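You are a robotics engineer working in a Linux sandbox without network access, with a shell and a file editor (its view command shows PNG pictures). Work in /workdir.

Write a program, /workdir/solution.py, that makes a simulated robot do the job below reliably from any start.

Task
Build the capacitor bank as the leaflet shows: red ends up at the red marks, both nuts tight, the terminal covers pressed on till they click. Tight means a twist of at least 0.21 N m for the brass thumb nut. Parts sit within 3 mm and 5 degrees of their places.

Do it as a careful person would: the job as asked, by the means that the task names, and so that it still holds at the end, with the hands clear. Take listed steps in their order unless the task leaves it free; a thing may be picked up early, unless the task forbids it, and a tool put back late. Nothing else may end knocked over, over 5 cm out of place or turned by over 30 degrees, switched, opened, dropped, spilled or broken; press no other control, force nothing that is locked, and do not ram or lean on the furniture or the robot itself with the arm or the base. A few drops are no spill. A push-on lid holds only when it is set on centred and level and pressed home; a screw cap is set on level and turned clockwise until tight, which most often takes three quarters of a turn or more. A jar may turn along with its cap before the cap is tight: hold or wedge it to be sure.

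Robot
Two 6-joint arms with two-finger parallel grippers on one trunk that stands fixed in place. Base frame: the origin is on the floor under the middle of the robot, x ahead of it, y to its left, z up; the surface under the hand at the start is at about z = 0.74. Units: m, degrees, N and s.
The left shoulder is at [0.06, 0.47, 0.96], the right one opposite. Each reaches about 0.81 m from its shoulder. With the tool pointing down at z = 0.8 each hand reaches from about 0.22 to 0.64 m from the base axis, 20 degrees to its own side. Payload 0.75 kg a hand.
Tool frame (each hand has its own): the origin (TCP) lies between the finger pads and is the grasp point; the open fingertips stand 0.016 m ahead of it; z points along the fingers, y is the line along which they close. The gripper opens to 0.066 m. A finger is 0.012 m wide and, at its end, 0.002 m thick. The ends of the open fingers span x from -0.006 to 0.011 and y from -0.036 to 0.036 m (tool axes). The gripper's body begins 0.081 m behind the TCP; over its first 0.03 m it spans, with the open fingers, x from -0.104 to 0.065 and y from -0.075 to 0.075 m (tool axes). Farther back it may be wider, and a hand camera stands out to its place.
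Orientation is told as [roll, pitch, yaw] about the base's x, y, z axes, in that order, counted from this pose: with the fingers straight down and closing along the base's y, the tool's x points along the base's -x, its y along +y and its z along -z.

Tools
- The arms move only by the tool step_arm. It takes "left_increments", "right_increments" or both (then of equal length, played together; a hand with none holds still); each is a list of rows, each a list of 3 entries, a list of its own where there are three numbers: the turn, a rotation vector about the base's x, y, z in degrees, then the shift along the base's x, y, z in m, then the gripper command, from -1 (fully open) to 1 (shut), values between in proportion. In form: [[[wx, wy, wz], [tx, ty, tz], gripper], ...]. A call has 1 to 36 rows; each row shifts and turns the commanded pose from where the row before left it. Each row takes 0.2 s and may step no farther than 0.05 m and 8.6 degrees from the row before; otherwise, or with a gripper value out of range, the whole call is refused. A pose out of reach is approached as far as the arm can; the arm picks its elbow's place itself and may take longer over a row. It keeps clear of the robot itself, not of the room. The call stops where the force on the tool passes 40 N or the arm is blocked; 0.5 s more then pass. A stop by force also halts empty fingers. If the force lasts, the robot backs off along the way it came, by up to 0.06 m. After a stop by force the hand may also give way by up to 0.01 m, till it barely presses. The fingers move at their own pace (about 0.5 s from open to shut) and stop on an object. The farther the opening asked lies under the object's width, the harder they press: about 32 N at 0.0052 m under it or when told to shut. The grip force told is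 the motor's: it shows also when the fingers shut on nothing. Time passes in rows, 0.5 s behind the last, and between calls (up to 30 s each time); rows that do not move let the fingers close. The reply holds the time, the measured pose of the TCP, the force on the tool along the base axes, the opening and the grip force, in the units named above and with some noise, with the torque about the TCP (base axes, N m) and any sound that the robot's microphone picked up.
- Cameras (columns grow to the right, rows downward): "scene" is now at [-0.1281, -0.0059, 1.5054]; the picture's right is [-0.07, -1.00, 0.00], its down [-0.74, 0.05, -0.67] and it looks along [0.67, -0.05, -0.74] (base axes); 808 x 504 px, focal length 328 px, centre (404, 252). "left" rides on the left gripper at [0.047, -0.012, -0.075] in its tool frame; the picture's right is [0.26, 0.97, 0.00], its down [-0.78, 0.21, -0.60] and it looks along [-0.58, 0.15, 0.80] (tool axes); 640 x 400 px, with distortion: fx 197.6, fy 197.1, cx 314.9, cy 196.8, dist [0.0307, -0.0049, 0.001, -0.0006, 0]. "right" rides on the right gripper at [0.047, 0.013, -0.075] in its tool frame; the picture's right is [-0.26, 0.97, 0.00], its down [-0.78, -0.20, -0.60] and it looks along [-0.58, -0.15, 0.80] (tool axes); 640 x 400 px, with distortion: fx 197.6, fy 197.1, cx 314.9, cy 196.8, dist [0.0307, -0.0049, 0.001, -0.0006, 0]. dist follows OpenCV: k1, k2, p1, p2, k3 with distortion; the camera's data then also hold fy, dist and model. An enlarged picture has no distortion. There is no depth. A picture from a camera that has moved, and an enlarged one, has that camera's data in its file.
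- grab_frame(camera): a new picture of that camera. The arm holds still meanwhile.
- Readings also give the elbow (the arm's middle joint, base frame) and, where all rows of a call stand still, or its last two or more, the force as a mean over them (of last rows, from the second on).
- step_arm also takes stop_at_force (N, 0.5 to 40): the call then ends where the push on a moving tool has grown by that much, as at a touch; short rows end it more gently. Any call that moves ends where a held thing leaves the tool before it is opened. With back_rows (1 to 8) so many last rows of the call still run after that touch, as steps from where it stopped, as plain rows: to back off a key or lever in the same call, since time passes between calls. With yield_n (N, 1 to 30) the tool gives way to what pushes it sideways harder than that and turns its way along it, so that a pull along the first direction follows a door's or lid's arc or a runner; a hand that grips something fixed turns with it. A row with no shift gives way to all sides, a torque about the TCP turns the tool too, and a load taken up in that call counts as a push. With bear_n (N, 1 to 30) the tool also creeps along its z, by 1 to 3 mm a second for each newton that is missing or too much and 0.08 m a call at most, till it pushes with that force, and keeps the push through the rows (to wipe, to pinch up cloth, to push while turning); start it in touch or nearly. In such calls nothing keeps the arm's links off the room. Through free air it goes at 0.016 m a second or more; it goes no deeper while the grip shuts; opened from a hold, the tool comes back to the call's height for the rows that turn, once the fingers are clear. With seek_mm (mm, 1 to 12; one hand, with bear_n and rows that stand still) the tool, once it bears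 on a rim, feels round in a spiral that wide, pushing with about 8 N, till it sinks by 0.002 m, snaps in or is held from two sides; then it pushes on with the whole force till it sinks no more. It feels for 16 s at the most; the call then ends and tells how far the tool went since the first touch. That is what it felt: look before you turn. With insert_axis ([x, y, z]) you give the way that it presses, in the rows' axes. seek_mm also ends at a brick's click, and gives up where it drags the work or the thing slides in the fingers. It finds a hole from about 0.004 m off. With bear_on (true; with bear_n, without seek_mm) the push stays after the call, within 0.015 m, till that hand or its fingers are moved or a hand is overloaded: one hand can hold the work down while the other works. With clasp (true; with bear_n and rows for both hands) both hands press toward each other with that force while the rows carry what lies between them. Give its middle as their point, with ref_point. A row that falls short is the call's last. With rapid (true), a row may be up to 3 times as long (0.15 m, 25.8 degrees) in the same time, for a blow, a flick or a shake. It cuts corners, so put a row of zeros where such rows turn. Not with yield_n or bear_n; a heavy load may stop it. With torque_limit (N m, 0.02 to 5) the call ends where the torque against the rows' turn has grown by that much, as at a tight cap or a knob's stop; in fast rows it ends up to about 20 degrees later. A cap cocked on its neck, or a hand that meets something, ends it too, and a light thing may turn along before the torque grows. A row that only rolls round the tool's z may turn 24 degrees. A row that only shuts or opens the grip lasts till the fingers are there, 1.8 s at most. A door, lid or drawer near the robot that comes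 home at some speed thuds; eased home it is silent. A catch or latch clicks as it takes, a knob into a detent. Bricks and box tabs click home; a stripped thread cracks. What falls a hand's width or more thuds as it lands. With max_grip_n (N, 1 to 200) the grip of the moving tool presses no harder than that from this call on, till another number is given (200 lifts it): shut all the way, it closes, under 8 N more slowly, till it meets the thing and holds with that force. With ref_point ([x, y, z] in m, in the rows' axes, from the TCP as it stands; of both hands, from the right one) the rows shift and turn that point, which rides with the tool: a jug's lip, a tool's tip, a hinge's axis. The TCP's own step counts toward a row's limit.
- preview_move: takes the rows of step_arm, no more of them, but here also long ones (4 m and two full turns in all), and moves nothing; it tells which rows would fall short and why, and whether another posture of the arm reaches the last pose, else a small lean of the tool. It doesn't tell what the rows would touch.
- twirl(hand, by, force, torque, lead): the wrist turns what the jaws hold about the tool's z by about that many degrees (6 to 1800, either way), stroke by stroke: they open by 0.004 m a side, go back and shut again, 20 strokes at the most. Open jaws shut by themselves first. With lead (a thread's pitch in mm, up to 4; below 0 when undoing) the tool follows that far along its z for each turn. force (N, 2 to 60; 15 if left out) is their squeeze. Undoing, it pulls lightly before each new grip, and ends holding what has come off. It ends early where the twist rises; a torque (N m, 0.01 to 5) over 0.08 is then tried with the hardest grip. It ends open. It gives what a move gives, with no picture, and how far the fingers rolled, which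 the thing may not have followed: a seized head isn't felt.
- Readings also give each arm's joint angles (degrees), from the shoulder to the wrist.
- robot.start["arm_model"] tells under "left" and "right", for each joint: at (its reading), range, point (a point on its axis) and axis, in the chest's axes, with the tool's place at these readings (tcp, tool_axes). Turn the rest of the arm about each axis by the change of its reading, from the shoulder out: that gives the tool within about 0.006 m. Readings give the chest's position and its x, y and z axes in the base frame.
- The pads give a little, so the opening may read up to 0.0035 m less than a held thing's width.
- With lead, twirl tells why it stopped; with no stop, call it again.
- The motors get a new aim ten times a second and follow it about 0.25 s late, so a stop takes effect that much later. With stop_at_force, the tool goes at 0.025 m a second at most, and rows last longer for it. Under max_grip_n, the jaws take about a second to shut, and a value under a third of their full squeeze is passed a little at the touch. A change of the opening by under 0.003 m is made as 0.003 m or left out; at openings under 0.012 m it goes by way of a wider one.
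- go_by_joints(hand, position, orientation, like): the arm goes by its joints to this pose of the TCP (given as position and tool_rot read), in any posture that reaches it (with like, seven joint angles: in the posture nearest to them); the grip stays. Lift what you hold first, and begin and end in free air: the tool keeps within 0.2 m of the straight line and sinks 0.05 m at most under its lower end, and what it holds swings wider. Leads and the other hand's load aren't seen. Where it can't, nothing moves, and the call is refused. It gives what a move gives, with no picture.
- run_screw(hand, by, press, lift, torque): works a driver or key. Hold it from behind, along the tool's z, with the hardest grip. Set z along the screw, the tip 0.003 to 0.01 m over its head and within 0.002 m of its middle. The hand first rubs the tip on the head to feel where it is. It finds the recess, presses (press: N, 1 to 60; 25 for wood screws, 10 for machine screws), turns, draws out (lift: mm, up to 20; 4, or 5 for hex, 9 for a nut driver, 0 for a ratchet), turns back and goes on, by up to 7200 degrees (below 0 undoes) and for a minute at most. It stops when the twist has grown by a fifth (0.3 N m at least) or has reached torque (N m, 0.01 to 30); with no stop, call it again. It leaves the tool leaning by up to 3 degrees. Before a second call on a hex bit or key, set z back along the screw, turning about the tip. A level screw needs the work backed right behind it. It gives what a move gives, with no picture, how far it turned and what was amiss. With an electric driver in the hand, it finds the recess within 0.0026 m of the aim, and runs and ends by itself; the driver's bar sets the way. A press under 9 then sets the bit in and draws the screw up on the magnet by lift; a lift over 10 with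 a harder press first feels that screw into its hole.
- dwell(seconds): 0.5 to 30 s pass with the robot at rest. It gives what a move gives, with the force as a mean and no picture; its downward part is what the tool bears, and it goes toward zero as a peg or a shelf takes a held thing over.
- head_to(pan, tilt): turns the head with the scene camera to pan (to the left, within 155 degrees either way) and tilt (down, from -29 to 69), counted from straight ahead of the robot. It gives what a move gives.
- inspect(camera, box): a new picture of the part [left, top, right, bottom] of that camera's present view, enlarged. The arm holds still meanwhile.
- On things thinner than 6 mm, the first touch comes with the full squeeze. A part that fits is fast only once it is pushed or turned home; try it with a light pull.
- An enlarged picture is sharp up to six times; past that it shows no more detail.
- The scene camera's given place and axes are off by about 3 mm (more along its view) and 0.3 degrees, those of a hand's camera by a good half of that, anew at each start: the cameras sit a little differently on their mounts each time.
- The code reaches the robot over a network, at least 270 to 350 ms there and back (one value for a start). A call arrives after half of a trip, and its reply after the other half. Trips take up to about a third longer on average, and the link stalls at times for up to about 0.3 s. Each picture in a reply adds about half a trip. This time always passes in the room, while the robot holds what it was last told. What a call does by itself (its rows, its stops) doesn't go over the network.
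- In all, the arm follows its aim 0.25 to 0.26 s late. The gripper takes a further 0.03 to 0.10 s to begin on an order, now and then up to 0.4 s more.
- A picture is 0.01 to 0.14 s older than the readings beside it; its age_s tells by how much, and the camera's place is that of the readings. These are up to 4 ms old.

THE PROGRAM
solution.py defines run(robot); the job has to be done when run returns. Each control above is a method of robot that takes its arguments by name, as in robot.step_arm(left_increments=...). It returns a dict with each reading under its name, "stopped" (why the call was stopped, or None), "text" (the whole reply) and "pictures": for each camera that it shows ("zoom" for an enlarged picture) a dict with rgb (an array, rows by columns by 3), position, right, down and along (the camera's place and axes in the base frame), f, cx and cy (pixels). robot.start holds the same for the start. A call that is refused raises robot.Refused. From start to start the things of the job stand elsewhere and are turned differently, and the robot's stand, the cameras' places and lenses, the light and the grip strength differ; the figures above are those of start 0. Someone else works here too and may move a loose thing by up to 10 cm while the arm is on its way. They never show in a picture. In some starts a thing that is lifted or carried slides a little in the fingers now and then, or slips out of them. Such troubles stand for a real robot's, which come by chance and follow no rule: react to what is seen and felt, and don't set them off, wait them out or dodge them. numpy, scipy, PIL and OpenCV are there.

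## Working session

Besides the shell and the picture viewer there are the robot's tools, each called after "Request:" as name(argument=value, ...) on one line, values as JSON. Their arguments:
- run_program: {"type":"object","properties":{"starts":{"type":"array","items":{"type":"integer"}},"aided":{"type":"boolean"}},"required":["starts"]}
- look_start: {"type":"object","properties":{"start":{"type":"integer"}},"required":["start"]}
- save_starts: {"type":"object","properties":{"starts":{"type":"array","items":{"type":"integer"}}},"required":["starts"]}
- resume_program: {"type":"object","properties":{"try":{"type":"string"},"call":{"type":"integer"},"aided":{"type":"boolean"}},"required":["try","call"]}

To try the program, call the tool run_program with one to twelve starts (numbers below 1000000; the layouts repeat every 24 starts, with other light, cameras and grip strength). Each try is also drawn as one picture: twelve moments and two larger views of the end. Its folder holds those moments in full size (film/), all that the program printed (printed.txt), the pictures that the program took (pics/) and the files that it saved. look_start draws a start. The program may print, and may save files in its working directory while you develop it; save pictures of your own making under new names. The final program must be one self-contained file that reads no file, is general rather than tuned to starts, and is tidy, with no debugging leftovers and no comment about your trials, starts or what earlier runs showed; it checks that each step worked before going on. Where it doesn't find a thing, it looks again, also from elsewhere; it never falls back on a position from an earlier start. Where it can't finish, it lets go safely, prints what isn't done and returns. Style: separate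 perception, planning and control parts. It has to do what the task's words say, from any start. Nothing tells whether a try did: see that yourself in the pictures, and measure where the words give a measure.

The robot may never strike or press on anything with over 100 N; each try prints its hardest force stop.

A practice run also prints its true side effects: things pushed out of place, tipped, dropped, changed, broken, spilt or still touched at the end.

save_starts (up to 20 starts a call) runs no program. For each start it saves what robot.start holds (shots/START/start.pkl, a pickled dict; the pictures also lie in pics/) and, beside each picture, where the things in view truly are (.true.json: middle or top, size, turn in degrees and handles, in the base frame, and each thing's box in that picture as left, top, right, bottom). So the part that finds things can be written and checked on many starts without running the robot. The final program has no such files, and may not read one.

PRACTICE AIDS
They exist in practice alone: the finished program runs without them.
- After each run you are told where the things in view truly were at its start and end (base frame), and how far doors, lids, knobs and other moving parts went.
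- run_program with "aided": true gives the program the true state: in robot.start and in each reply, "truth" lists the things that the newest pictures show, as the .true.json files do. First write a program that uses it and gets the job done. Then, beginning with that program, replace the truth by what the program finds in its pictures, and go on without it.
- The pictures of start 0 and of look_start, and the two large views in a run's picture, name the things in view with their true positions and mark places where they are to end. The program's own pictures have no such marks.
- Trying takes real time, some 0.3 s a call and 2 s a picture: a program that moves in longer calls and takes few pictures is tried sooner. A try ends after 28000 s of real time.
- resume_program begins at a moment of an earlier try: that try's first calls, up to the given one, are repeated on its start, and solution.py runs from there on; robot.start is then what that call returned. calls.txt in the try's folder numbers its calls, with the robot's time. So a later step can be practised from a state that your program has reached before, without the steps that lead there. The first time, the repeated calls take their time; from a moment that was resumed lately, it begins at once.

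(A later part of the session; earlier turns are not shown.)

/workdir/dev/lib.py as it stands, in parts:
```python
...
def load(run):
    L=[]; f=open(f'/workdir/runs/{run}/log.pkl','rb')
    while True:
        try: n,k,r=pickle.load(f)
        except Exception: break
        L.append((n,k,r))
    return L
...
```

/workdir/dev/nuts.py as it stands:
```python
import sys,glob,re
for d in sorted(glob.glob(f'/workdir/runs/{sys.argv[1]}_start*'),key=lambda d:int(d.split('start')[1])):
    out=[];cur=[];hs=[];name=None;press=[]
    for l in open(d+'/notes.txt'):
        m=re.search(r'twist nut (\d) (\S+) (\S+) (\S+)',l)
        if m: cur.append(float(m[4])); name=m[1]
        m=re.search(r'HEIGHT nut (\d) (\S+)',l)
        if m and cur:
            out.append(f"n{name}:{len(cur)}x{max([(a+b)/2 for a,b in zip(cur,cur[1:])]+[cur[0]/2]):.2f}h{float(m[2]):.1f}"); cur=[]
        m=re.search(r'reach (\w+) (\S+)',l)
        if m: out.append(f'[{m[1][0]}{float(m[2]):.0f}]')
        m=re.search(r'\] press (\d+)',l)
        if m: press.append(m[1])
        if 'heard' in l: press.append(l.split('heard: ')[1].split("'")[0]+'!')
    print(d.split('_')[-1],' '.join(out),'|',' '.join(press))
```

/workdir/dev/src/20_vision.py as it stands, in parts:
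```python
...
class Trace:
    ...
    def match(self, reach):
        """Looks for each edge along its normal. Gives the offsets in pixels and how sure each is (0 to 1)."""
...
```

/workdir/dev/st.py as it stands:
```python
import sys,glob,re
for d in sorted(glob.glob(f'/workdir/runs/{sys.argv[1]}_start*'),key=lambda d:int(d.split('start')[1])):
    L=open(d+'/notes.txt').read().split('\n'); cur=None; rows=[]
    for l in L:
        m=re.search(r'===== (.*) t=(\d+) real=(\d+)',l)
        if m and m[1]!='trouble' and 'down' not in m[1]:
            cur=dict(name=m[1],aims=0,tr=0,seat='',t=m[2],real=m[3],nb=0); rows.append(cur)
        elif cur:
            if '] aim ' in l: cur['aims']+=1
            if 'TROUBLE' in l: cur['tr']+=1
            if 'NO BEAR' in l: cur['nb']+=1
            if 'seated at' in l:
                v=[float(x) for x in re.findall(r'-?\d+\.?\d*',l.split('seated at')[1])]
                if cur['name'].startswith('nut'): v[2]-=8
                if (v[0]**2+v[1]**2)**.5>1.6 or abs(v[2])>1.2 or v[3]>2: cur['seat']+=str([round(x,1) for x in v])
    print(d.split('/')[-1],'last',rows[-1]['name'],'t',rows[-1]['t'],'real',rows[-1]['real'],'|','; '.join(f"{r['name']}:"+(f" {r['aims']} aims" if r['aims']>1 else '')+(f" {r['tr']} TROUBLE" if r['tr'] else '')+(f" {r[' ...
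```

Request:
run_program(starts=[28,32,44,47,36,38,39,40])

```text
start 28: the program ran to its end; ended at 2393 s after 1486 calls; force stops 0; side effects: none; picture: runs/040_start28/film.png
truly, at the start (base frame, m): capacitor cell middle [0.582, 0.287, 0.763], turned -148.0 degrees; capacitor cell middle [0.41, 0.279, 0.792], turned 73.0 degrees; capacitor cell middle [0.609, 0.186, 0.763], turned 116.0 degrees; capacitor cell middle [0.333, 0.204, 0.792], turned 101.0 degrees; capacitor cell middle [0.284, 0.084, 0.763], turned -78.0 degrees; capacitor cell middle [0.486, 0.278, 0.792], turned 129.0 degrees; link bar middle [0.319, -0.023, 0.756], turned -5.0 degrees; link bar middle [0.313, -0.075, 0.756], turned -8.0 degrees; link bar middle [0.307, -0.126, 0.756], turned -6.0 degrees; link bar middle [0.301, -0.178, 0.756], turned -4.0 degrees; link bar middle [0.295, -0.23, 0.756], turned -7.0 degrees; cell spacer middle [0.509, -0.086, 0.759], turned -91.0 degrees; clamp bar middle [0.586, -0.088, 0.761], turned -91.0 degrees; red terminal middle [0.4, -0.329, 0.756], turned -34.0 degrees; white terminal middle [0.534, -0.335, 0.756], turned 95.0 degrees; red terminal cover middle [0.356, -0.385, 0.751], turned -162.0 degrees
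truly, at the end (base frame, m): capacitor cell middle [0.423, -0.158, 0.799], turned 150.0 degrees; capacitor cell middle [0.422, -0.053, 0.799], turned 50.0 degrees; capacitor cell middle [0.424, -0.209, 0.799], turned 150.0 degrees; capacitor cell middle [0.421, 0.051, 0.799], turned -139.0 degrees; capacitor cell middle [0.423, -0.105, 0.799], turned 150.0 degrees; capacitor cell middle [0.422, -0.001, 0.799], turned -43.0 degrees; link bar middle [0.423, -0.08, 0.756], turned 90.0 degrees; link bar middle [0.423, -0.183, 0.756], turned 91.0 degrees; cell spacer middle [0.423, -0.079, 0.821], turned -90.0 degrees; clamp bar middle [0.422, -0.08, 0.849], turned -90.0 degrees; white terminal middle [0.424, -0.209, 0.855], turned 119.0 degrees; red terminal cover middle [0.421, 0.051, 0.867], turned -55.0 degrees; brass thumb nut middle [0.421, 0.104, 0.86], turned -11.0 degrees; black terminal cover middle [0.424, -0.209, 0.867], turned 159.0 degrees; brass thumb nut middle [0.424, -0.264, 0.86], turned 166.0 degrees
The capacitor bank is built.

start 32: the program ran to its end; ended at 2051 s after 1301 calls; force stops 0; side effects: none; picture: runs/040_start32/film.png
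truly, at the start (base frame, m): capacitor cell middle [0.322, 0.206, 0.763], turned 159.0 degrees; capacitor cell middle [0.471, 0.228, 0.792], turned 74.0 degrees; capacitor cell middle [0.361, 0.065, 0.763], turned -103.0 degrees; capacitor cell middle [0.395, 0.152, 0.792], turned 102.0 degrees; capacitor cell middle [0.681, 0.179, 0.763], turned 17.0 degrees; capacitor cell middle [0.547, 0.228, 0.792], turned 130.0 degrees; link bar middle [0.37, -0.058, 0.756], turned -7.0 degrees; link bar middle [0.362, -0.109, 0.756], turned -10.0 degrees; link bar middle [0.354, -0.16, 0.756], turned -8.0 degrees; link bar middle [0.347, -0.212, 0.756], turned -6.0 degrees; link bar middle [0.339, -0.263, 0.756], turned -9.0 degrees; cell spacer middle [0.566, -0.118, 0.759], turned -89.0 degrees; clamp bar middle [0.643, -0.117, 0.761], turned -89.0 degrees; red terminal middle [0.55, -0.418, 0.756], turned -74.0 degrees; white terminal middle [0.657, -0.464, 0.756], turned -142.0 degrees; red terminal cover middle [0.44, -0.412, 0.751], turned -157.0 degrees
truly, at the end (base frame, m): capacitor cell middle [0.466, -0.154, 0.799], turned 139.0 degrees; capacitor cell middle [0.466, -0.102, 0.799], turned 43.0 degrees; capacitor cell middle [0.466, -0.05, 0.799], turned 150.0 degrees; capacitor cell middle [0.466, 0.001, 0.799], turned 43.0 degrees; capacitor cell middle [0.468, -0.258, 0.799], turned 151.0 degrees; capacitor cell middle [0.467, -0.207, 0.799], turned 16.0 degrees; link bar middle [0.466, -0.025, 0.756], turned 90.0 degrees; link bar middle [0.467, -0.129, 0.756], turned 90.0 degrees; link bar middle [0.468, -0.233, 0.756], turned 91.0 degrees; cell spacer middle [0.467, -0.129, 0.821], turned -90.0 degrees; clamp bar middle [0.466, -0.13, 0.849],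 turned -90.0 degrees; white terminal middle [0.468, -0.259, 0.855], turned -108.0 degrees; red terminal cover middle [0.467, 0.001, 0.867], turned -178.0 degrees; brass thumb nut middle [0.468, -0.313, 0.86], turned -152.0 degrees; black terminal cover middle [0.468, -0.258, 0.867], turned -97.0 degrees; brass thumb nut middle [0.466, 0.055, 0.86], turned -75.0 degrees
The capacitor bank is built.

start 44: the program ran to its end; ended at 2459 s after 1670 calls; force stops 0; side effects: none; picture: runs/040_start44/film.png
truly, at the start (base frame, m): capacitor cell middle [0.299, 0.295, 0.763], turned -138.0 degrees; capacitor cell middle [0.471, 0.278, 0.792], turned 74.0 degrees; capacitor cell middle [0.633, 0.166, 0.763], turned -110.0 degrees; capacitor cell middle [0.395, 0.202, 0.792], turned 102.0 degrees; capacitor cell middle [0.314, 0.194, 0.763], turned -144.0 degrees; capacitor cell middle [0.547, 0.278, 0.792], turned 130.0 degrees; link bar middle [0.372, 0.093, 0.756], turned 2.0 degrees; link bar middle [0.373, 0.041, 0.756], turned -1.0 degrees; link bar middle [0.374, -0.011, 0.756], turned 1.0 degrees; link bar middle [0.375, -0.063, 0.756], turned 3.0 degrees; link bar middle [0.377, -0.115, 0.756], turned 0.0 degrees; cell spacer middle [0.561, -0.092, 0.759], turned -91.0 degrees; clamp bar middle [0.638, -0.093, 0.761], turned -91.0 degrees; red terminal middle [0.556, -0.352, 0.756], turned 12.0 degrees; white terminal middle [0.551, -0.444, 0.756], turned 82.0 degrees; red terminal cover middle [0.37, -0.24, 0.751], turned 34.0 degrees
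truly, at the end (base frame, m): capacitor cell middle [0.467, -0.106, 0.799], turned 149.0 degrees; capacitor cell middle [0.467, -0.003, 0.799], turned 9.0 degrees; capacitor cell middle [0.467, -0.211, 0.799], turned 150.0 degrees; capacitor cell middle [0.467, -0.054, 0.799], turned 18.0 degrees; capacitor cell middle [0.467, -0.158, 0.799], turned 150.0 degrees; capacitor cell middle [0.467, 0.05, 0.799], turned 37.0 degrees; link bar middle [0.467, 0.023, 0.756], turned 90.0 degrees; link bar middle [0.468, -0.08, 0.756], turned 90.0 degrees; link bar middle [0.467, -0.184, 0.756], turned 90.0 degrees; cell spacer middle [0.467, -0.08, 0.821], turned -90.0 degrees; clamp bar middle [0.466, -0.081, 0.849], turned -90.0 degrees; white terminal middle [0.467, -0.211, 0.855], turned 109.0 degrees; red terminal cover middle [0.467, 0.05, 0.867], turned 119.0 degrees; brass thumb nut middle [0.468, 0.103, 0.86], turned 71.0 degrees; black terminal cover middle [0.467, -0.211, 0.867], turned -29.0 degrees; brass thumb nut middle [0.466, -0.265, 0.86], turned -66.0 degrees
The capacitor bank is built.

start 47: the program ran to its end; ended at 2124 s after 1357 calls; force stops 0; side effects: none; picture: runs/040_start47/film.png
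truly, at the start (base frame, m): capacitor cell middle [0.686, 0.242, 0.763], turned 131.0 degrees; capacitor cell middle [0.418, 0.283, 0.792], turned 70.0 degrees; capacitor cell middle [0.306, 0.089, 0.763], turned -31.0 degrees; capacitor cell middle [0.337, 0.213, 0.792], turned 98.0 degrees; capacitor cell middle [0.577, 0.205, 0.763], turned 78.0 degrees; capacitor cell middle [0.494, 0.278, 0.792], turned 126.0 degrees; link bar middle [0.302, -0.005, 0.756], turned -2.0 degrees; link bar middle [0.3, -0.057, 0.756], turned -5.0 degrees; link bar middle [0.297, -0.109, 0.756], turned -3.0 degrees; link bar middle [0.295, -0.16, 0.756], turned -1.0 degrees; link bar middle [0.292, -0.212, 0.756], turned -4.0 degrees; cell spacer middle [0.52, -0.08, 0.759], turned -90.0 degrees; clamp bar middle [0.597, -0.08, 0.761], turned -90.0 degrees; red terminal middle [0.608, -0.336, 0.756], turned -66.0 degrees; white terminal middle [0.502, -0.354, 0.756], turned 7.0 degrees; red terminal cover middle [0.305, -0.335, 0.751], turned -126.0 degrees
truly, at the end (base frame, m): capacitor cell middle [0.422, -0.21, 0.799], turned -30.0 degrees; capacitor cell middle [0.421, -0.003, 0.799], turned 76.0 degrees; capacitor cell middle [0.422, -0.106, 0.799], turned 151.0 degrees; capacitor cell middle [0.421, -0.054, 0.799], turned 19.0 degrees; capacitor cell middle [0.422, -0.158, 0.799], turned 148.0 degrees; capacitor cell middle [0.422, 0.049, 0.799], turned -148.0 degrees; cell spacer middle [0.421, -0.08, 0.821], turned -90.0 degrees; clamp bar middle [0.421, -0.08, 0.849], turned -90.0 degrees; white terminal middle [0.421, -0.209, 0.855], turned 33.0 degrees; red terminal cover middle [0.422, 0.049, 0.867], turned -179.0 degrees; brass thumb nut middle [0.422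, 0.104, 0.86], turned -162.0 degrees; black terminal cover middle [0.421, -0.209, 0.867], turned 118.0 degrees; brass thumb nut middle [0.421, -0.264, 0.86], turned -55.0 degrees
The capacitor bank is built.

start 36: the program ran to its end; ended at 1982 s after 1243 calls; force stops 1, the hardest at 40 N; side effects: none; picture: runs/040_start36/film.png
truly, at the start (base frame, m): capacitor cell middle [0.34, 0.047, 0.763], turned -10.0 degrees; capacitor cell middle [0.467, 0.231, 0.792], turned 80.0 degrees; capacitor cell middle [0.302, 0.214, 0.763], turned 102.0 degrees; capacitor cell middle [0.399, 0.148, 0.792], turned 108.0 degrees; capacitor cell middle [0.675, 0.098, 0.763], turned 154.0 degrees; capacitor cell middle [0.543, 0.239, 0.792], turned 136.0 degrees; link bar middle [0.333, -0.053, 0.756], turned 5.0 degrees; link bar middle [0.337, -0.105, 0.756], turned 2.0 degrees; link bar middle [0.341, -0.157, 0.756], turned 4.0 degrees; link bar middle [0.345, -0.209, 0.756], turned 6.0 degrees; link bar middle [0.349, -0.261, 0.756], turned 3.0 degrees; cell spacer middle [0.562, -0.144, 0.759], turned -88.0 degrees; clamp bar middle [0.639, -0.141, 0.761], turned -88.0 degrees; red terminal middle [0.59, -0.401, 0.756], turned 177.0 degrees; white terminal middle [0.56, -0.504, 0.756], turned -145.0 degrees; red terminal cover middle [0.433, -0.416, 0.751], turned 2.0 degrees
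truly, at the end (base frame, m): capacitor cell middle [0.469, -0.155, 0.799], turned 150.0 degrees; capacitor cell middle [0.469, 0.002, 0.799], turned -138.0 degrees; capacitor cell middle [0.469, -0.051, 0.799], turned 150.0 degrees; capacitor cell middle [0.469, -0.102, 0.799], turned 4.0 degrees; capacitor cell middle [0.47, -0.259, 0.799], turned -87.0 degrees; capacitor cell middle [0.469, -0.207, 0.799], turned 8.0 degrees; link bar middle [0.469, -0.025, 0.756], turned 90.0 degrees; link bar middle [0.47, -0.129, 0.756], turned 89.0 degrees; link bar middle [0.47, -0.233, 0.756], turned -90.0 degrees; cell spacer middle [0.469, -0.129, 0.821], turned -90.0 degrees; clamp bar middle [0.469, -0.13, 0.849], turned -90.0 degrees; red terminal middle [0.469, 0.001, 0.855], turned -174.0 degrees; white terminal middle [0.469, -0.259, 0.855], turned -135.0 degrees; red terminal cover middle [0.469, 0.001, 0.867], turned -14.0 degrees; brass thumb nut middle [0.47, 0.054, 0.86], turned 156.0 degrees; black terminal cover middle [0.469, -0.259, 0.867], turned 98.0 degrees
The capacitor bank is built.

start 38: the program ran to its end; ended at 1913 s after 1215 calls; force stops 0; side effects: none; picture: runs/040_start38/film.png
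truly, at the start (base frame, m): capacitor cell middle [0.306, 0.183, 0.763], turned -67.0 degrees; capacitor cell middle [0.481, 0.239, 0.792], turned 71.0 degrees; capacitor cell middle [0.35, 0.053, 0.763], turned -88.0 degrees; capacitor cell middle [0.4, 0.168, 0.792], turned 99.0 degrees; capacitor cell middle [0.674, 0.201, 0.763], turned 38.0 degrees; capacitor cell middle [0.557, 0.234, 0.792], turned 127.0 degrees; link bar middle [0.335, -0.032, 0.756], turned 0.0 degrees; link bar middle [0.334, -0.084, 0.756], turned -3.0 degrees; link bar middle [0.332, -0.136, 0.756], turned -1.0 degrees; link bar middle [0.331, -0.188, 0.756], turned 1.0 degrees; link bar middle [0.33, -0.24, 0.756], turned -2.0 degrees; cell spacer middle [0.56, -0.148, 0.759], turned -91.0 degrees; clamp bar middle [0.637, -0.149, 0.761], turned -91.0 degrees; red terminal middle [0.397, -0.352, 0.756], turned -112.0 degrees; white terminal middle [0.481, -0.399, 0.756], turned 150.0 degrees; red terminal cover middle [0.358, -0.297, 0.751], turned 97.0 degrees
truly, at the end (base frame, m): capacitor cell middle [0.469, -0.052, 0.799], turned 150.0 degrees; capacitor cell middle [0.469, -0.102, 0.799], turned 56.0 degrees; capacitor cell middle [0.469, -0.156, 0.799], turned 150.0 degrees; capacitor cell middle [0.468, 0.001, 0.799], turned -23.0 degrees; capacitor cell middle [0.47, -0.26, 0.799], turned 150.0 degrees; capacitor cell middle [0.469, -0.208, 0.799], turned -39.0 degrees; link bar middle [0.469, -0.129, 0.756], turned 90.0 degrees; link bar middle [0.47, -0.234, 0.756], turned 91.0 degrees; cell spacer middle [0.47, -0.129, 0.821], turned -90.0 degrees; clamp bar middle [0.468, -0.13, 0.849], turned -90.0 degrees; white terminal middle [0.471, -0.26, 0.855], turned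 -108.0 degrees; red terminal cover middle [0.468, 0.001, 0.867], turned -164.0 degrees; brass thumb nut middle [0.468, 0.055, 0.86], turned 74.0 degrees; black terminal cover middle [0.471, -0.26, 0.867], turned -81.0 degrees; brass thumb nut middle [0.47, -0.313, 0.86], turned -43.0 degrees
The capacitor bank is built.

start 39: the program ran to its end; ended at 2202 s after 1422 calls; force stops 0; side effects: none; picture: runs/040_start39/film.png
truly, at the start (base frame, m): capacitor cell middle [0.263, 0.245, 0.763], turned -74.0 degrees; capacitor cell middle [0.442, 0.274, 0.792], turned 71.0 degrees; capacitor cell middle [0.67, 0.218, 0.763], turned 67.0 degrees; capacitor cell middle [0.362, 0.203, 0.792], turned 99.0 degrees; capacitor cell middle [0.293, 0.109, 0.763], turned 126.0 degrees; capacitor cell middle [0.518, 0.27, 0.792], turned 127.0 degrees; link bar middle [0.322, -0.007, 0.756], turned 1.0 degrees; link bar middle [0.323, -0.059, 0.756], turned -2.0 degrees; link bar middle [0.323, -0.111, 0.756], turned 0.0 degrees; link bar middle [0.324, -0.163, 0.756], turned 2.0 degrees; link bar middle [0.324, -0.215, 0.756], turned -1.0 degrees; cell spacer middle [0.508, -0.122, 0.759], turned -89.0 degrees; clamp bar middle [0.585, -0.121, 0.761], turned -89.0 degrees; red terminal middle [0.492, -0.373, 0.756], turned -161.0 degrees; white terminal middle [0.388, -0.385, 0.756], turned 147.0 degrees; red terminal cover middle [0.321, -0.402, 0.751], turned -70.0 degrees
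truly, at the end (base frame, m): capacitor cell middle [0.418, -0.104, 0.799], turned 151.0 degrees; capacitor cell middle [0.417, -0.001, 0.799], turned 54.0 degrees; capacitor cell middle [0.42, -0.208, 0.799], turned -179.0 degrees; capacitor cell middle [0.418, -0.052, 0.799], turned 24.0 degrees; capacitor cell middle [0.419, -0.157, 0.799], turned 150.0 degrees; capacitor cell middle [0.416, 0.051, 0.799], turned -24.0 degrees; link bar middle [0.418, -0.079, 0.756], turned 91.0 degrees; link bar middle [0.42, -0.183, 0.756], turned -89.0 degrees; cell spacer middle [0.418, -0.079, 0.821], turned -89.0 degrees; clamp bar middle [0.418, -0.08, 0.849], turned -89.0 degrees; white terminal middle [0.42, -0.209, 0.855], turned 155.0 degrees; red terminal cover middle [0.416, 0.051, 0.867], turned -98.0 degrees; brass thumb nut middle [0.416, 0.105, 0.86], turned -29.0 degrees; black terminal cover middle [0.42, -0.209, 0.867], turned 150.0 degrees; brass thumb nut middle [0.421, -0.263, 0.86], turned -151.0 degrees
The capacitor bank is built.

start 40: the program ran to its end; ended at 3413 s after 2459 calls; force stops 0; side effects: none; picture: runs/040_start40/film.png
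truly, at the start (base frame, m): capacitor cell middle [0.319, 0.189, 0.763], turned 129.0 degrees; capacitor cell middle [0.477, 0.234, 0.792], turned 73.0 degrees; capacitor cell middle [0.341, 0.048, 0.763], turned 173.0 degrees; capacitor cell middle [0.4, 0.159, 0.792], turned 101.0 degrees; capacitor cell middle [0.712, 0.158, 0.763], turned -176.0 degrees; capacitor cell middle [0.553, 0.232, 0.792], turned 129.0 degrees; link bar middle [0.369, -0.069, 0.756], turned -8.0 degrees; link bar middle [0.361, -0.12, 0.756], turned -11.0 degrees; link bar middle [0.353, -0.171, 0.756], turned -9.0 degrees; link bar middle [0.345, -0.223, 0.756], turned -7.0 degrees; link bar middle [0.337, -0.274, 0.756], turned -10.0 degrees; cell spacer middle [0.568, -0.145, 0.759], turned -90.0 degrees; clamp bar middle [0.645, -0.145, 0.761], turned -90.0 degrees; red terminal middle [0.577, -0.382, 0.756], turned 73.0 degrees; white terminal middle [0.484, -0.448, 0.756], turned -52.0 degrees; red terminal cover middle [0.303, -0.402, 0.751], turned -50.0 degrees
truly, at the end (base frame, m): capacitor cell middle [0.455, -0.138, 0.799], turned 164.0 degrees; capacitor cell middle [0.453, -0.086, 0.799], turned 52.0 degrees; capacitor cell middle [0.449, -0.033, 0.799], turned 153.0 degrees; capacitor cell middle [0.447, 0.017, 0.799], turned 15.0 degrees; capacitor cell middle [0.462, -0.242, 0.799], turned -142.0 degrees; capacitor cell middle [0.459, -0.191, 0.799], turned 29.0 degrees; link bar middle [0.454, -0.112, 0.756], turned 93.0 degrees; link bar middle [0.461, -0.216, 0.756], turned 93.0 degrees; cell spacer middle [0.454, -0.112, 0.821], turned -87.0 degrees; clamp bar middle [0.453, -0.113, 0.849], turned -87.0 degrees; red terminal middle [0.447, 0.017, 0.855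], turned 80.0 degrees; white terminal middle [0.462, -0.241, 0.855], turned -24.0 degrees; red terminal cover middle [0.447, 0.017, 0.867], turned -99.0 degrees; brass thumb nut middle [0.443, 0.071, 0.86], turned -4.0 degrees; black terminal cover middle [0.462, -0.241, 0.867], turned -138.0 degrees; brass thumb nut middle [0.465, -0.296, 0.86], turned -136.0 degrees
The capacitor bank is built.
```

```bash
cd /workdir/dev; python3 st.py 040 2>&1 | cut -c1-260 | head -70; python3 nuts.py 040 2>&1 | cut -c1-220 | head -50; grep -H "TROUBLE\|  ! step_arm [a-zA-Z]*.*force" ../runs/040_*/notes.txt | cut -c1-220
```

```text
040_start28 last END t 2393 real 5091 | bottom link 1: 5 aims[0.9, 1.4, -1.2, 0.7]; bottom link 3: 2 aims; cell 2: 11 aims 1 TROUBLE; cell 3: 1 nb; cell 5: 1 nb; cell 6: 2 aims 1 nb; spacer:[1.2, 0.4, -1.5, 0.1]; white terminal: 1 nb; nut 1: 1 nb; red cover: 1
040_start32 last END t 2051 real 4416 | bottom link 1: 2 aims; bottom link 2: 2 aims; bottom link 3: 2 aims; cell 3: 1 nb; cell 4: 1 nb; cell 6: 1 nb; white terminal: 1 nb; clamp bar: 1 nb; nut 2: 2 nb; red cover: 2 aims
040_start36 last END t 1982 real 4049 | bottom link 1: 2 aims[0.3, 0.8, -1.3, 0.7]; bottom link 2: 1 nb; bottom link 3: 2 aims 1 nb; cell 1: 1 nb[-0.4, 1.6, 0.1, 0.4]; cell 2: 2 aims; cell 4: 3 aims; cell 6: 1 nb; red terminal: 1 nb; white terminal: 1 nb; clam
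040_start38 last END t 1913 real 4061 | bottom link 1: 2 aims; cell 1:[0.5, 1.7, -0.3, 0.1]; cell 6: 1 nb; white terminal: 1 nb; clamp bar: 1 nb; nut 1: 1 nb; black cover: 1 nb
040_start39 last END t 2202 real 5104 | cell 3:[-0.6, 1.5, -0.2, 0.5]; cell 6: 1 nb[0.1, 1.7, 0.0, 0.1]; top link 1: 3 aims; red terminal: 1 nb; nut 1: 1 nb; nut 2: 15 aims 1 TROUBLE[-2.0, 3.0, -6.0, 0.1][1.9, 0.5, -6.0, 0.3]; red cover:[-1.0, -1.9, 0.9, 0.3];
040_start40 last END t 3413 real 10992 | bottom link 3: 6 aims; cell 6: 1 nb; top link 1: 2 aims; clamp bar: 1 nb; nut 1: 1 nb; nut 2: 2 aims; tightening the nuts: 4 TROUBLE
040_start44 last END t 2458 real 4998 | finding the parts: 1 nb; bottom link 1: 24 aims 2 TROUBLE[0.5, 1.6, -1.3, 0.6]; bottom link 2:[0.8, 1.3, -1.4, 0.5]; cell 2: 1 nb; cell 4: 1 nb; cell 5: 1 nb; cell 6: 1 nb; red terminal: 1 TROUBLE; white terminal: 1 nb; 
040_start47 last END t 2124 real 4467 | bottom link 2: 3 aims; cell 2: 2 aims; cell 5: 2 aims; cell 6: 1 nb; red terminal: 1 nb; white terminal:[0.8, 2.0, -0.2, 0.0]; clamp bar: 1 nb; nut 1: 1 nb; nut 2: 2 aims 1 TROUBLE[1.3, 0.2, -7.1, 0.1]; red cover: 2 aims
start28 [r0] [l0] n2:15x0.09h1.3 n2:17x0.20h0.5 n2:2x0.30h0.5 n1:17x0.17h1.1 n1:9x0.21h0.7 n2:4x0.43h0.4 n1:8x0.35h0.6 n1:4x0.29h0.6 n1:4x0.33h0.6 | snap! 6 6 10 snap! 14
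start32 [r0] [l4] n2:15x0.08h1.3 n2:16x0.21h0.6 n1:15x0.11h1.5 n1:11x0.21h1.1 n2:12x0.42h0.0 n2:4x0.48h0.3 n1:7x0.46h0.5 | snap! 6 snap! 6
start36 [r0] [l2] n2:14x0.23h0.6 n1:16x0.15h1.2 n1:13x0.21h0.9 n2:8x0.47h0.6 n1:10x0.46h0.9 | 6 snap! 10 6 10 snap! 14
start38 [r0] [l6] n2:15x0.11h1.2 n2:15x0.08h0.5 n2:9x0.21h0.4 n1:15x0.11h1.2 n1:10x0.24h0.7 n2:4x0.42h0.3 n1:9x0.44h0.5 | 6 snap! 10 6 snap! 10
start39 [r0] [l0] n2:15x0.10h1.2 n2:15x0.16h0.6 n2:5x0.21h0.4 n1:15x0.12h1.3 n1:6x0.20h0.6 n2:9x0.45h0.2 n1:8x0.42h0.1 | 6 10 snap! 14 6 snap! 10
start40 [r0] [l4] n2:15x0.07h0.7 n2:10x0.22h0.6 n1:15x0.12h1.2 n1:12x0.25h1.1 n2:6x0.33h0.4 n2:3x0.10h0.6 n2:6x0.26h0.7 n2:2x0.11h0.4 n2:2x0.08h0.4 n2:2x0.16h0.4 n2:3x0.16h0.7 n2:10x0.29h0.5 n2:11x0.26h0.2 n2:4x0.27h0.6 
start44 [r0] [l0] n2:15x0.11h1.0 n2:8x0.10h0.2 n2:8x0.24h0.1 n1:15x0.10h1.2 n1:18x0.20h1.0 n2:10x0.38h0.4 n2:2x0.45h0.7 n1:8x0.43h0.3 | snap! 6 snap! 6
start47 [r0] [l0] n2:15x0.11h1.2 n2:16x0.17h0.7 n2:2x0.23h0.5 n1:15x0.14h1.2 n1:15x0.20h0.7 n2:7x0.42h0.6 n1:12x0.46h0.6 | 6 10 14 snap! 18 6 snap! 10
../runs/040_start28/notes.txt:[410] TROUBLE the cell 2 doesn't go in
../runs/040_start36/notes.txt:[473]   ! step_arm stopped in row 3 (left hand): the force on the tool passed its limit at 40 N (the readings are from after the stop); the commanded pose is now the measured one ['stopped i
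../runs/040_start39/notes.txt:[749] TROUBLE the nut isn't where it was
../runs/040_start40/notes.txt:[1639] TROUBLE nut 2 doesn't get tight
../runs/040_start40/notes.txt:[1707] TROUBLE the left wrist was stopped
../runs/040_start40/notes.txt:[1786] TROUBLE the left wrist was stopped
../runs/040_start40/notes.txt:[1853] TROUBLE the left wrist was stopped
../runs/040_start44/notes.txt:[189] TROUBLE the bottom link 1 doesn't go in
../runs/040_start44/notes.txt:[326] TROUBLE the bottom link 1 doesn't go in
../runs/040_start44/notes.txt:[904] TROUBLE the red terminal isn't where it was
../runs/040_start44/notes.txt:[1595] TROUBLE the black cover lies the other way up
../runs/040_start44/notes.txt:[1614] TROUBLE the black cover lies the other way up
../runs/040_start47/notes.txt:[811] TROUBLE the nut isn't where it was
```

View /workdir/runs/040_start40/film.png

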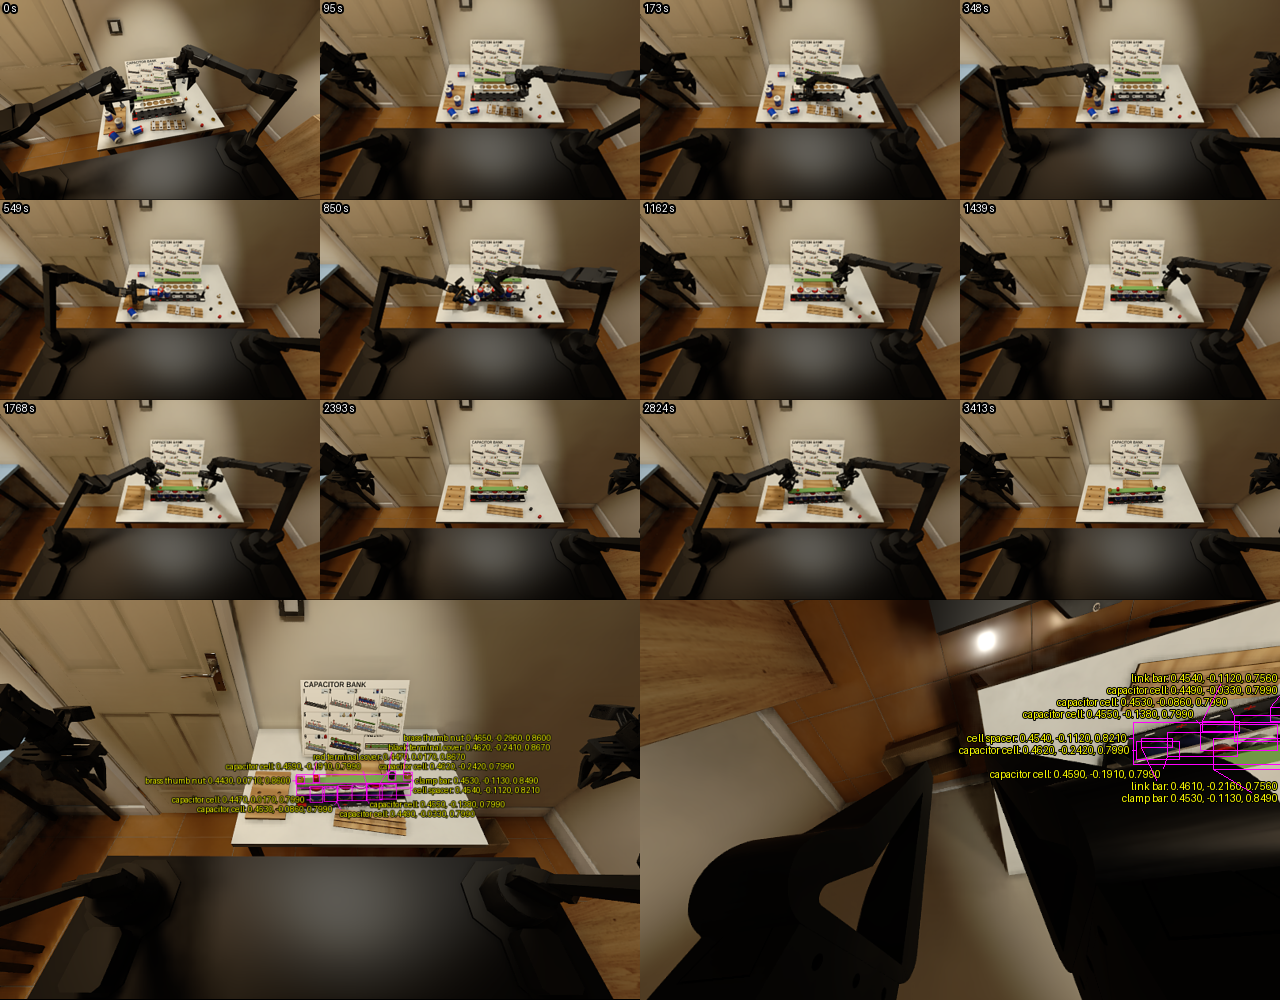

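```bash
cd /workdir/dev; python3 nuts.py 040 | grep start40 | fold -w 200; grep -n "=====" ../runs/040_start40/notes.txt | tail -14; awk '/nut 2 down/{f=1} f' ../runs/040_start40/notes.txt | grep "twist\|rolled\|HEIGHT\|TROUBLE\|  !" | sed -n 52,150p | cut -c1-170
```

```text
start40 [r0] [l4] n2:15x0.07h0.7 n2:10x0.22h0.6 n1:15x0.12h1.2 n1:12x0.25h1.1 n2:6x0.33h0.4 n2:3x0.10h0.6 n2:6x0.26h0.7 n2:2x0.11h0.4 n2:2x0.08h0.4 n2:2x0.16h0.4 n2:3x0.16h0.7 n2:10x0.29h0.5 n2:11x0.2
6h0.2 n2:4x0.27h0.6 n2:4x0.23h0.6 n2:4x0.25h0.5 n2:4x0.27h0.6 n2:4x0.22h0.7 n2:3x0.15h0.7 n2:4x0.21h0.7 n2:4x0.17h0.8 n2:4x0.26h0.8 n2:5x0.24h0.8 n2:4x0.23h0.8 n2:4x0.16h0.8 n2:4x0.19h0.7 n2:5x0.28h0.
6 n2:5x0.22h0.7 n2:5x0.27h0.5 n2:5x0.22h0.6 n2:4x0.24h0.8 n2:5x0.24h0.8 n2:4x0.30h0.7 n2:12x0.33h0.4 n2:5x0.17h0.5 n2:5x0.21h0.5 n2:5x0.24h0.5 n2:5x0.23h0.4 n2:17x0.32h0.4 [r0] [l4] [r0] n2:3x0.21h0.9
 [l2] n2:2x0.15h0.4 [r0] n2:3x0.21h0.7 [l0] [r0] n2:2x0.22h0.8 [l0] n2:2x0.23h-0.2 n1:2x0.25h0.7 n2:3x0.24h0.1 n2:3x0.26h0.5 n2:4x0.28h-0.0 n2:4x0.24h0.4 n2:3x0.26h0.2 n2:4x0.23h0.7 n2:4x0.25h0.7 n2:4
x0.23h0.6 n2:4x0.23h0.7 n2:3x0.20h0.6 n2:4x0.26h0.6 n2:4x0.30h0.7 n2:4x0.27h0.8 n2:4x0.29h0.7 n2:4x0.28h0.7 n2:4x0.26h0.7 n2:4x0.27h0.6 n2:12x0.33h0.5 n2:5x0.32h0.4 n2:4x0.23h0.6 n2:5x0.30h0.6 n2:16x0
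.39h0.4 n1:4x0.22h0.7 n1:4x0.22h0.8 n1:4x0.25h0.7 n1:4x0.20h0.7 n1:4x0.24h0.7 n1:4x0.26h0.6 n1:4x0.16h0.5 n1:7x0.34h0.6 | 6 snap! 10 6 10 snap! 14
1605:[1691] ===== nut 2 down t=2441 real=6782
1619:[1707] ===== trouble t=2463 real=6880
1646:[1741] ===== nut 1 down t=2510 real=6979
1667:[1759] ===== nut 2 down t=2533 real=7035
1690:[1786] ===== trouble t=2568 real=7203
1717:[1820] ===== nut 1 down t=2615 real=7298
1740:[1840] ===== nut 2 down t=2641 real=7358
1752:[1853] ===== trouble t=2660 real=7446
1780:[1888] ===== nut 1 down t=2708 real=7557
1804:[1909] ===== nut 2 down t=2736 real=7624
2207:[2373] ===== red cover t=3286 real=10695
2256:[2420] ===== black cover t=3355 real=10848
2296:[2458] ===== clearing the hands t=3407 real=10990
2298:[2459] ===== END t=3413 real=10992
[1117] twist nut 1 -68 -68.7 0.11 [-0.   0.  -0.1]
[1118] twist nut 1 -52 -52.6 0.1 [-0.1 -0.  -0.1]
[1119] twist nut 1 -36 -36.7 0.13 [-0.2   0.   -0.11]
[1120] twist nut 1 -20 -20.7 0.13 [-0.2  0.1 -0.2]
[1121] twist nut 1 -4 -4.6 0.16 [-0.3   0.21 -0.2 ]
[1122] twist nut 1 4 3.3 0.07 [-0.4  0.2 -0.2]
[1123] twist nut 1 12 11.2 0.19 [-0.4  0.2 -0.2]
[1124] twist nut 1 20 19.1 0.2 [-0.4   0.31 -0.19]
[1125] twist nut 1 28 27.4 0.1 [-0.5   0.3  -0.09]
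[1126] twist nut 1 36 35.0 0.25 [-0.6   0.6  -0.29]
[1127] twist nut 1 44 43.0 0.25 [-0.6   0.7  -0.29]
[1128] rolled 26.4 [-0.5  0.3 -0.  -0.3  1.  -0. ] [-0.3  0.7  0.1] [ 0.08 -0.12 -0.13]
[1132] HEIGHT nut 1 1.1
[1132] rolled 27.1 [-0.5  0.9 -1.5  0.7  0.7  0. ] [-0.8 -0.7 -0.1] [0.09 0.08 0.02]
[1136] HEIGHT nut 2 0.48
[1141] HEIGHT nut 2 0.41
[1147] twist nut 2 -92 -92.7 0.21 [-0.1   0.08  0.03]
[1148] twist nut 2 -84 -85.3 0.34 [-0.2   0.18  0.14]
[1149] twist nut 2 -76 -77.1 0.32 [-0.4   0.08  0.14]
[1150] twist nut 2 -68 -69.2 0.3 [-1.5  -0.41  0.24]
[1151] twist nut 2 -60 -60.7 0.11 [-3.21 -0.31 -0.04]
[1152] twist nut 2 -52 -53.1 0.28 [-4.82 -0.5  -0.32]
[1153] rolled 26.0 [-4.4 -1.  -1.8  0.2  0.8 -0.2] [-8.7  6.   0.7] [ 0.15 -0.09 -0.03]
[1157] HEIGHT nut 2 0.43
[1160] twist nut 2 -92 -92.7 0.08 [-1.   -0.89  0.  ]
[1161] twist nut 2 -84 -84.7 0.12 [-2.9  -1.78  0.03]
[1162] twist nut 2 -76 -76.1 0.02 [-8.91 -5.37  0.01]
[1163] rolled 19.4 [-9.9 -6.7 -0.2 -0.6  1.  -0.7] [-25.5  22.   -2. ] [-0.25 -0.07 -0.16]
[1167] HEIGHT nut 2 0.57
[1172] twist nut 2 -92 -92.9 0.19 [-0.1  -0.2  -0.29]
[1173] twist nut 2 -84 -84.6 0.08 [ 0.  -0.  -0.2]
[1174] twist nut 2 -76 -77.1 0.21 [ 0.3   0.2  -0.21]
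[1175] twist nut 2 -68 -69.4 0.31 [-0.9  -0.3  -0.09]
[1176] twist nut 2 -60 -60.6 0.07 [-2.81 -0.9  -0.16]
[1177] twist nut 2 -52 -53.2 0.26 [-4.12 -0.69 -0.35]
[1178] rolled 26.2 [-3.9 -0.9 -1.3  0.7  0.8 -0.3] [ 4.6 -5.8  3.6] [ 0.5   0.45 -0.13]
[1182] HEIGHT nut 2 0.65
[1185] twist nut 2 -92 -92.5 0.06 [-1.5  -1.1   0.32]
[1186] twist nut 2 -84 -85.0 0.16 [-3.2  -1.99  0.33]
[1187] rolled 26.2 [-3.9 -3.2 -0.8  0.3  0.5 -0.4] [-2.3  1.4 -0.3] [0.4  0.29 0.01]
[1191] HEIGHT nut 2 0.4
[1204] twist nut 2 -92 -92.7 0.05 [-1.4  -1.09 -0.09]
[1205] twist nut 2 -84 -84.6 0.11 [-3.11 -2.08 -0.48]
[1206] rolled 26.2 [-3.4 -3.   1.2 -0.  -0.2 -0.5] [ 1.4 -4.1  0. ] [0.21 0.37 0.03]
[1210] HEIGHT nut 2 0.43
[1213] twist nut 2 -92 -92.9 0.2 [-1.2  -0.7   0.42]
[1214] twist nut 2 -84 -84.6 0.12 [-3.11 -1.68  0.02]
[1215] rolled 26.2 [-3.8 -2.6  1.2  0.  -0.3 -0.6] [ 1.1 -2.7  1.3] [0.23 0.41 0.01]
[1219] HEIGHT nut 2 0.39
[1226] twist nut 2 -92 -93.1 0.18 [ 1.3   1.19 -0.02]
[1227] twist nut 2 -84 -84.5 0.14 [2.9  1.79 0.28]
[1228] twist nut 2 -76 -76.9 0.11 [3.31 1.59 0.48]
[1229] rolled 26.8 [ 2.2  2.3  0.5  0.  -1.6 -0.3] [ 9.8 -8.8  0.9] [ 0.32  0.27 -0.18]
[1233] HEIGHT nut 2 0.67
[1238] twist nut 2 -92 -93.0 0.18 [ 0.2   0.2  -0.19]
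[1239] twist nut 2 -84 -84.8 0.17 [ 1.    0.89 -0.2 ]
[1240] twist nut 2 -76 -76.7 0.16 [ 1.3  0.7 -0.5]
[1241] twist nut 2 -68 -69.3 0.3 [ 1.31  0.11 -1.  ]
[1242] twist nut 2 -60 -61.1 0.24 [ 0.7  -0.29 -0.91]
[1243] twist nut 2 -52 -52.5 0.1 [ 0.   -0.48 -1.  ]
[1244] twist nut 2 -44 -45.1 0.28 [ 0.1  -0.48 -1.  ]
[1245] twist nut 2 -36 -37.3 0.3 [-0.8  -0.88 -1.09]
[1246] twist nut 2 -28 -29.2 0.27 [-2.41 -0.28 -1.28]
[1247] twist nut 2 -20 -21.1 0.23 [-3.72  0.81 -1.45]
[1248] rolled 26.2 [-3.5  1.7  0.4  0.5  0.2 -0.2] [-21.8  21.1  -1.7] [-0.21 -0.34 -0.16]
[1252] HEIGHT nut 2 0.53
[1262] twist nut 2 -92 -93.3 0.28 [0.9  0.89 0.1 ]
[1263] twist nut 2 -84 -84.8 0.19 [ 1.6   1.29 -0.21]
[1264] twist nut 2 -76 -76.6 0.1 [ 2.6   1.19 -0.12]
[1265] twist nut 2 -68 -69.0 0.21 [ 2.71  0.79 -0.02]
[1266] twist nut 2 -60 -61.1 0.28 [ 2.21 -0.    0.18]
[1267] twist nut 2 -52 -53.1 0.18 [ 1.41 -0.6  -0.12]
[1268] twist nut 2 -44 -44.5 0.08 [ 0.81 -0.89 -0.52]
[1269] twist nut 2 -36 -37.2 0.24 [-0.4  -0.79 -0.2 ]
[1270] twist nut 2 -28 -29.3 0.27 [-1.   -0.8  -0.38]
[1271] twist nut 2 -20 -21.0 0.2 [-2.61 -0.18 -0.77]
[1272] twist nut 2 -12 -13.2 0.23 [-3.52  1.11 -0.96]
[1273] rolled 26.2 [-4.1  2.  -1.8  0.7  0.9 -0.1] [-12.3  10.7   0.3] [ 0.02 -0.3  -0.21]
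[1277] HEIGHT nut 2 0.21
[1285] twist nut 2 -92 -93.3 0.29 [0.6  0.79 0.11]
[1286] twist nut 2 -84 -85.3 0.24 [-0.3  -0.11  0.32]
[1287] twist nut 2 -76 -76.6 0.06 [-2.1  -1.2   0.13]
[1288] twist nut 2 -68 -68.8 0.16 [-3.81 -1.69 -0.15]
[1289] rolled 26.2 [-4.  -2.2 -1.2  0.6  0.8 -0.4] [-16.3  15.1  -1. ] [-0.09 -0.33 -0.23]
[1293] HEIGHT nut 2 0.57
[1296] twist nut 2 -92 -92.9 0.11 [0.5  0.5  0.29]
[1297] twist nut 2 -84 -85.6 0.27 [-0.1 -0.2  0.3]
[1298] twist nut 2 -76 -77.2 0.18 [-1.6  -1.2   0.23]
[1299] twist nut 2 -68 -68.6 0.09 [-3.71 -1.49  0.24]
[1300] rolled 26.2 [-3.9 -1.9  0.7  0.5  0.8 -0.3] [-13.6  12.6  -0.5] [-0.12 -0.25 -0.24]
[1304] HEIGHT nut 2 0.6
[1307] twist nut 2 -92 -93.0 0.12 [-0.1   0.1  -0.01]
[1308] twist nut 2 -84 -85.4 0.27 [0.  0.2 0.1]
[1309] twist nut 2 -76 -77.2 0.23 [-1.4  -0.7   0.03]
[1310] twist nut 2 -68 -68.7 0.18 [-3.41 -1.1  -0.14]
[1311] rolled 26.0 [-3.9 -2.1  0.4  0.4  0.9 -0.3] [-13.3  13.1   0.2] [-0.09 -0.21 -0.03]
[1315] HEIGHT nut 2 0.54
[1318] twist nut 2 -92 -92.6 0.04 [0.2  0.3  0.09]
[1319] twist nut 2 -84 -85.2 0.29 [-0.3  -0.31  0.22]
```

```bash
cd /workdir/dev; cat > /tmp/tw.py <<'P'
import pickle,glob,re,sys,numpy as np
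np.set_printoptions(precision=2,suppress=True,linewidth=200)
for d in sorted(glob.glob('/workdir/runs/040_*')+glob.glob('/workdir/runs/037_*')):
    f=open(d+'/log.pkl','rb'); L=[]
    while True:
        try: n,k,r=pickle.load(f); r.pop('pictures',None); L.append((n,k,r))
        except Exception: break
    rows=[]
    for l in open(d+'/notes.txt'):
        m=re.match(r'\[(\d+)\] twist nut (\d) (\S+) (\S+) (\S+)',l)
        if m: rows.append([float(x) for x in m.groups()])
    if not rows: continue
    rows=np.array(rows); out=d[-11:]
    for nut,side in((1,'right'),(2,'left')):
        R=rows[rows[:,1]==nut]
        g=[L[int(c)][2][side+'_finger_force'] for c in R[:,0]]
        out+=f' | {side} grip {np.median(g):.1f} free {R[:8,4].mean():.2f}+-{R[:8,4].std():.2f} lag {np.mean(R[:8,2]-R[:8,3]):.2f} top {np.sort(R[:,4])[-4:]} n={len(R)}'
    print(out)
P
python3 /tmp/tw.py
```

```text
/037_start2 | right grip 33.0 free 0.09+-0.03 lag 0.50 top [0.36 0.36 0.38 0.54] n=34 | left grip 33.0 free 0.04+-0.03 lag 0.40 top [0.37 0.4  0.41 0.45] n=34
037_start20 | right grip 33.0 free 0.06+-0.04 lag 0.25 top [0.35 0.37 0.43 0.43] n=41 | left grip 33.0 free 0.06+-0.03 lag 0.20 top [0.36 0.39 0.44 0.52] n=37
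037_start21 | right grip 33.0 free 0.07+-0.04 lag 0.43 top [0.31 0.33 0.44 0.44] n=36 | left grip 33.0 free 0.07+-0.02 lag 0.18 top [0.35 0.35 0.37 0.49] n=42
040_start28 | right grip 32.0 free 0.07+-0.05 lag 0.35 top [0.34 0.35 0.39 0.41] n=42 | left grip 32.1 free 0.05+-0.04 lag 0.29 top [0.38 0.41 0.42 0.46] n=38
040_start32 | right grip 30.9 free 0.07+-0.03 lag 0.40 top [0.37 0.39 0.43 0.49] n=33 | left grip 31.1 free 0.05+-0.02 lag 0.38 top [0.43 0.43 0.47 0.49] n=47
040_start36 | right grip 33.0 free 0.07+-0.04 lag 0.36 top [0.35 0.4  0.43 0.52] n=39 | left grip 33.0 free 0.08+-0.02 lag 0.54 top [0.34 0.36 0.46 0.48] n=22
040_start38 | right grip 32.9 free 0.07+-0.03 lag 0.40 top [0.37 0.38 0.41 0.47] n=34 | left grip 33.0 free 0.04+-0.03 lag 0.34 top [0.34 0.39 0.41 0.44] n=43
040_start39 | right grip 33.0 free 0.09+-0.03 lag 0.38 top [0.33 0.36 0.45 0.48] n=29 | left grip 33.0 free 0.07+-0.04 lag 0.41 top [0.36 0.4  0.43 0.46] n=44
040_start40 | right grip 20.0 free 0.10+-0.04 lag 0.48 top [0.31 0.33 0.36 0.36] n=64 | left grip 20.0 free 0.04+-0.04 lag 0.39 top [0.37 0.38 0.42 0.42] n=322
040_start44 | right grip 33.0 free 0.07+-0.04 lag 0.44 top [0.36 0.37 0.38 0.49] n=41 | left grip 33.1 free 0.07+-0.03 lag 0.28 top [0.37 0.38 0.43 0.46] n=43
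040_start47 | right grip 32.0 free 0.07+-0.04 lag 0.35 top [0.37 0.38 0.45 0.47] n=42 | left grip 32.0 free 0.06+-0.03 lag 0.39 top [0.35 0.38 0.41 0.47] n=40
```

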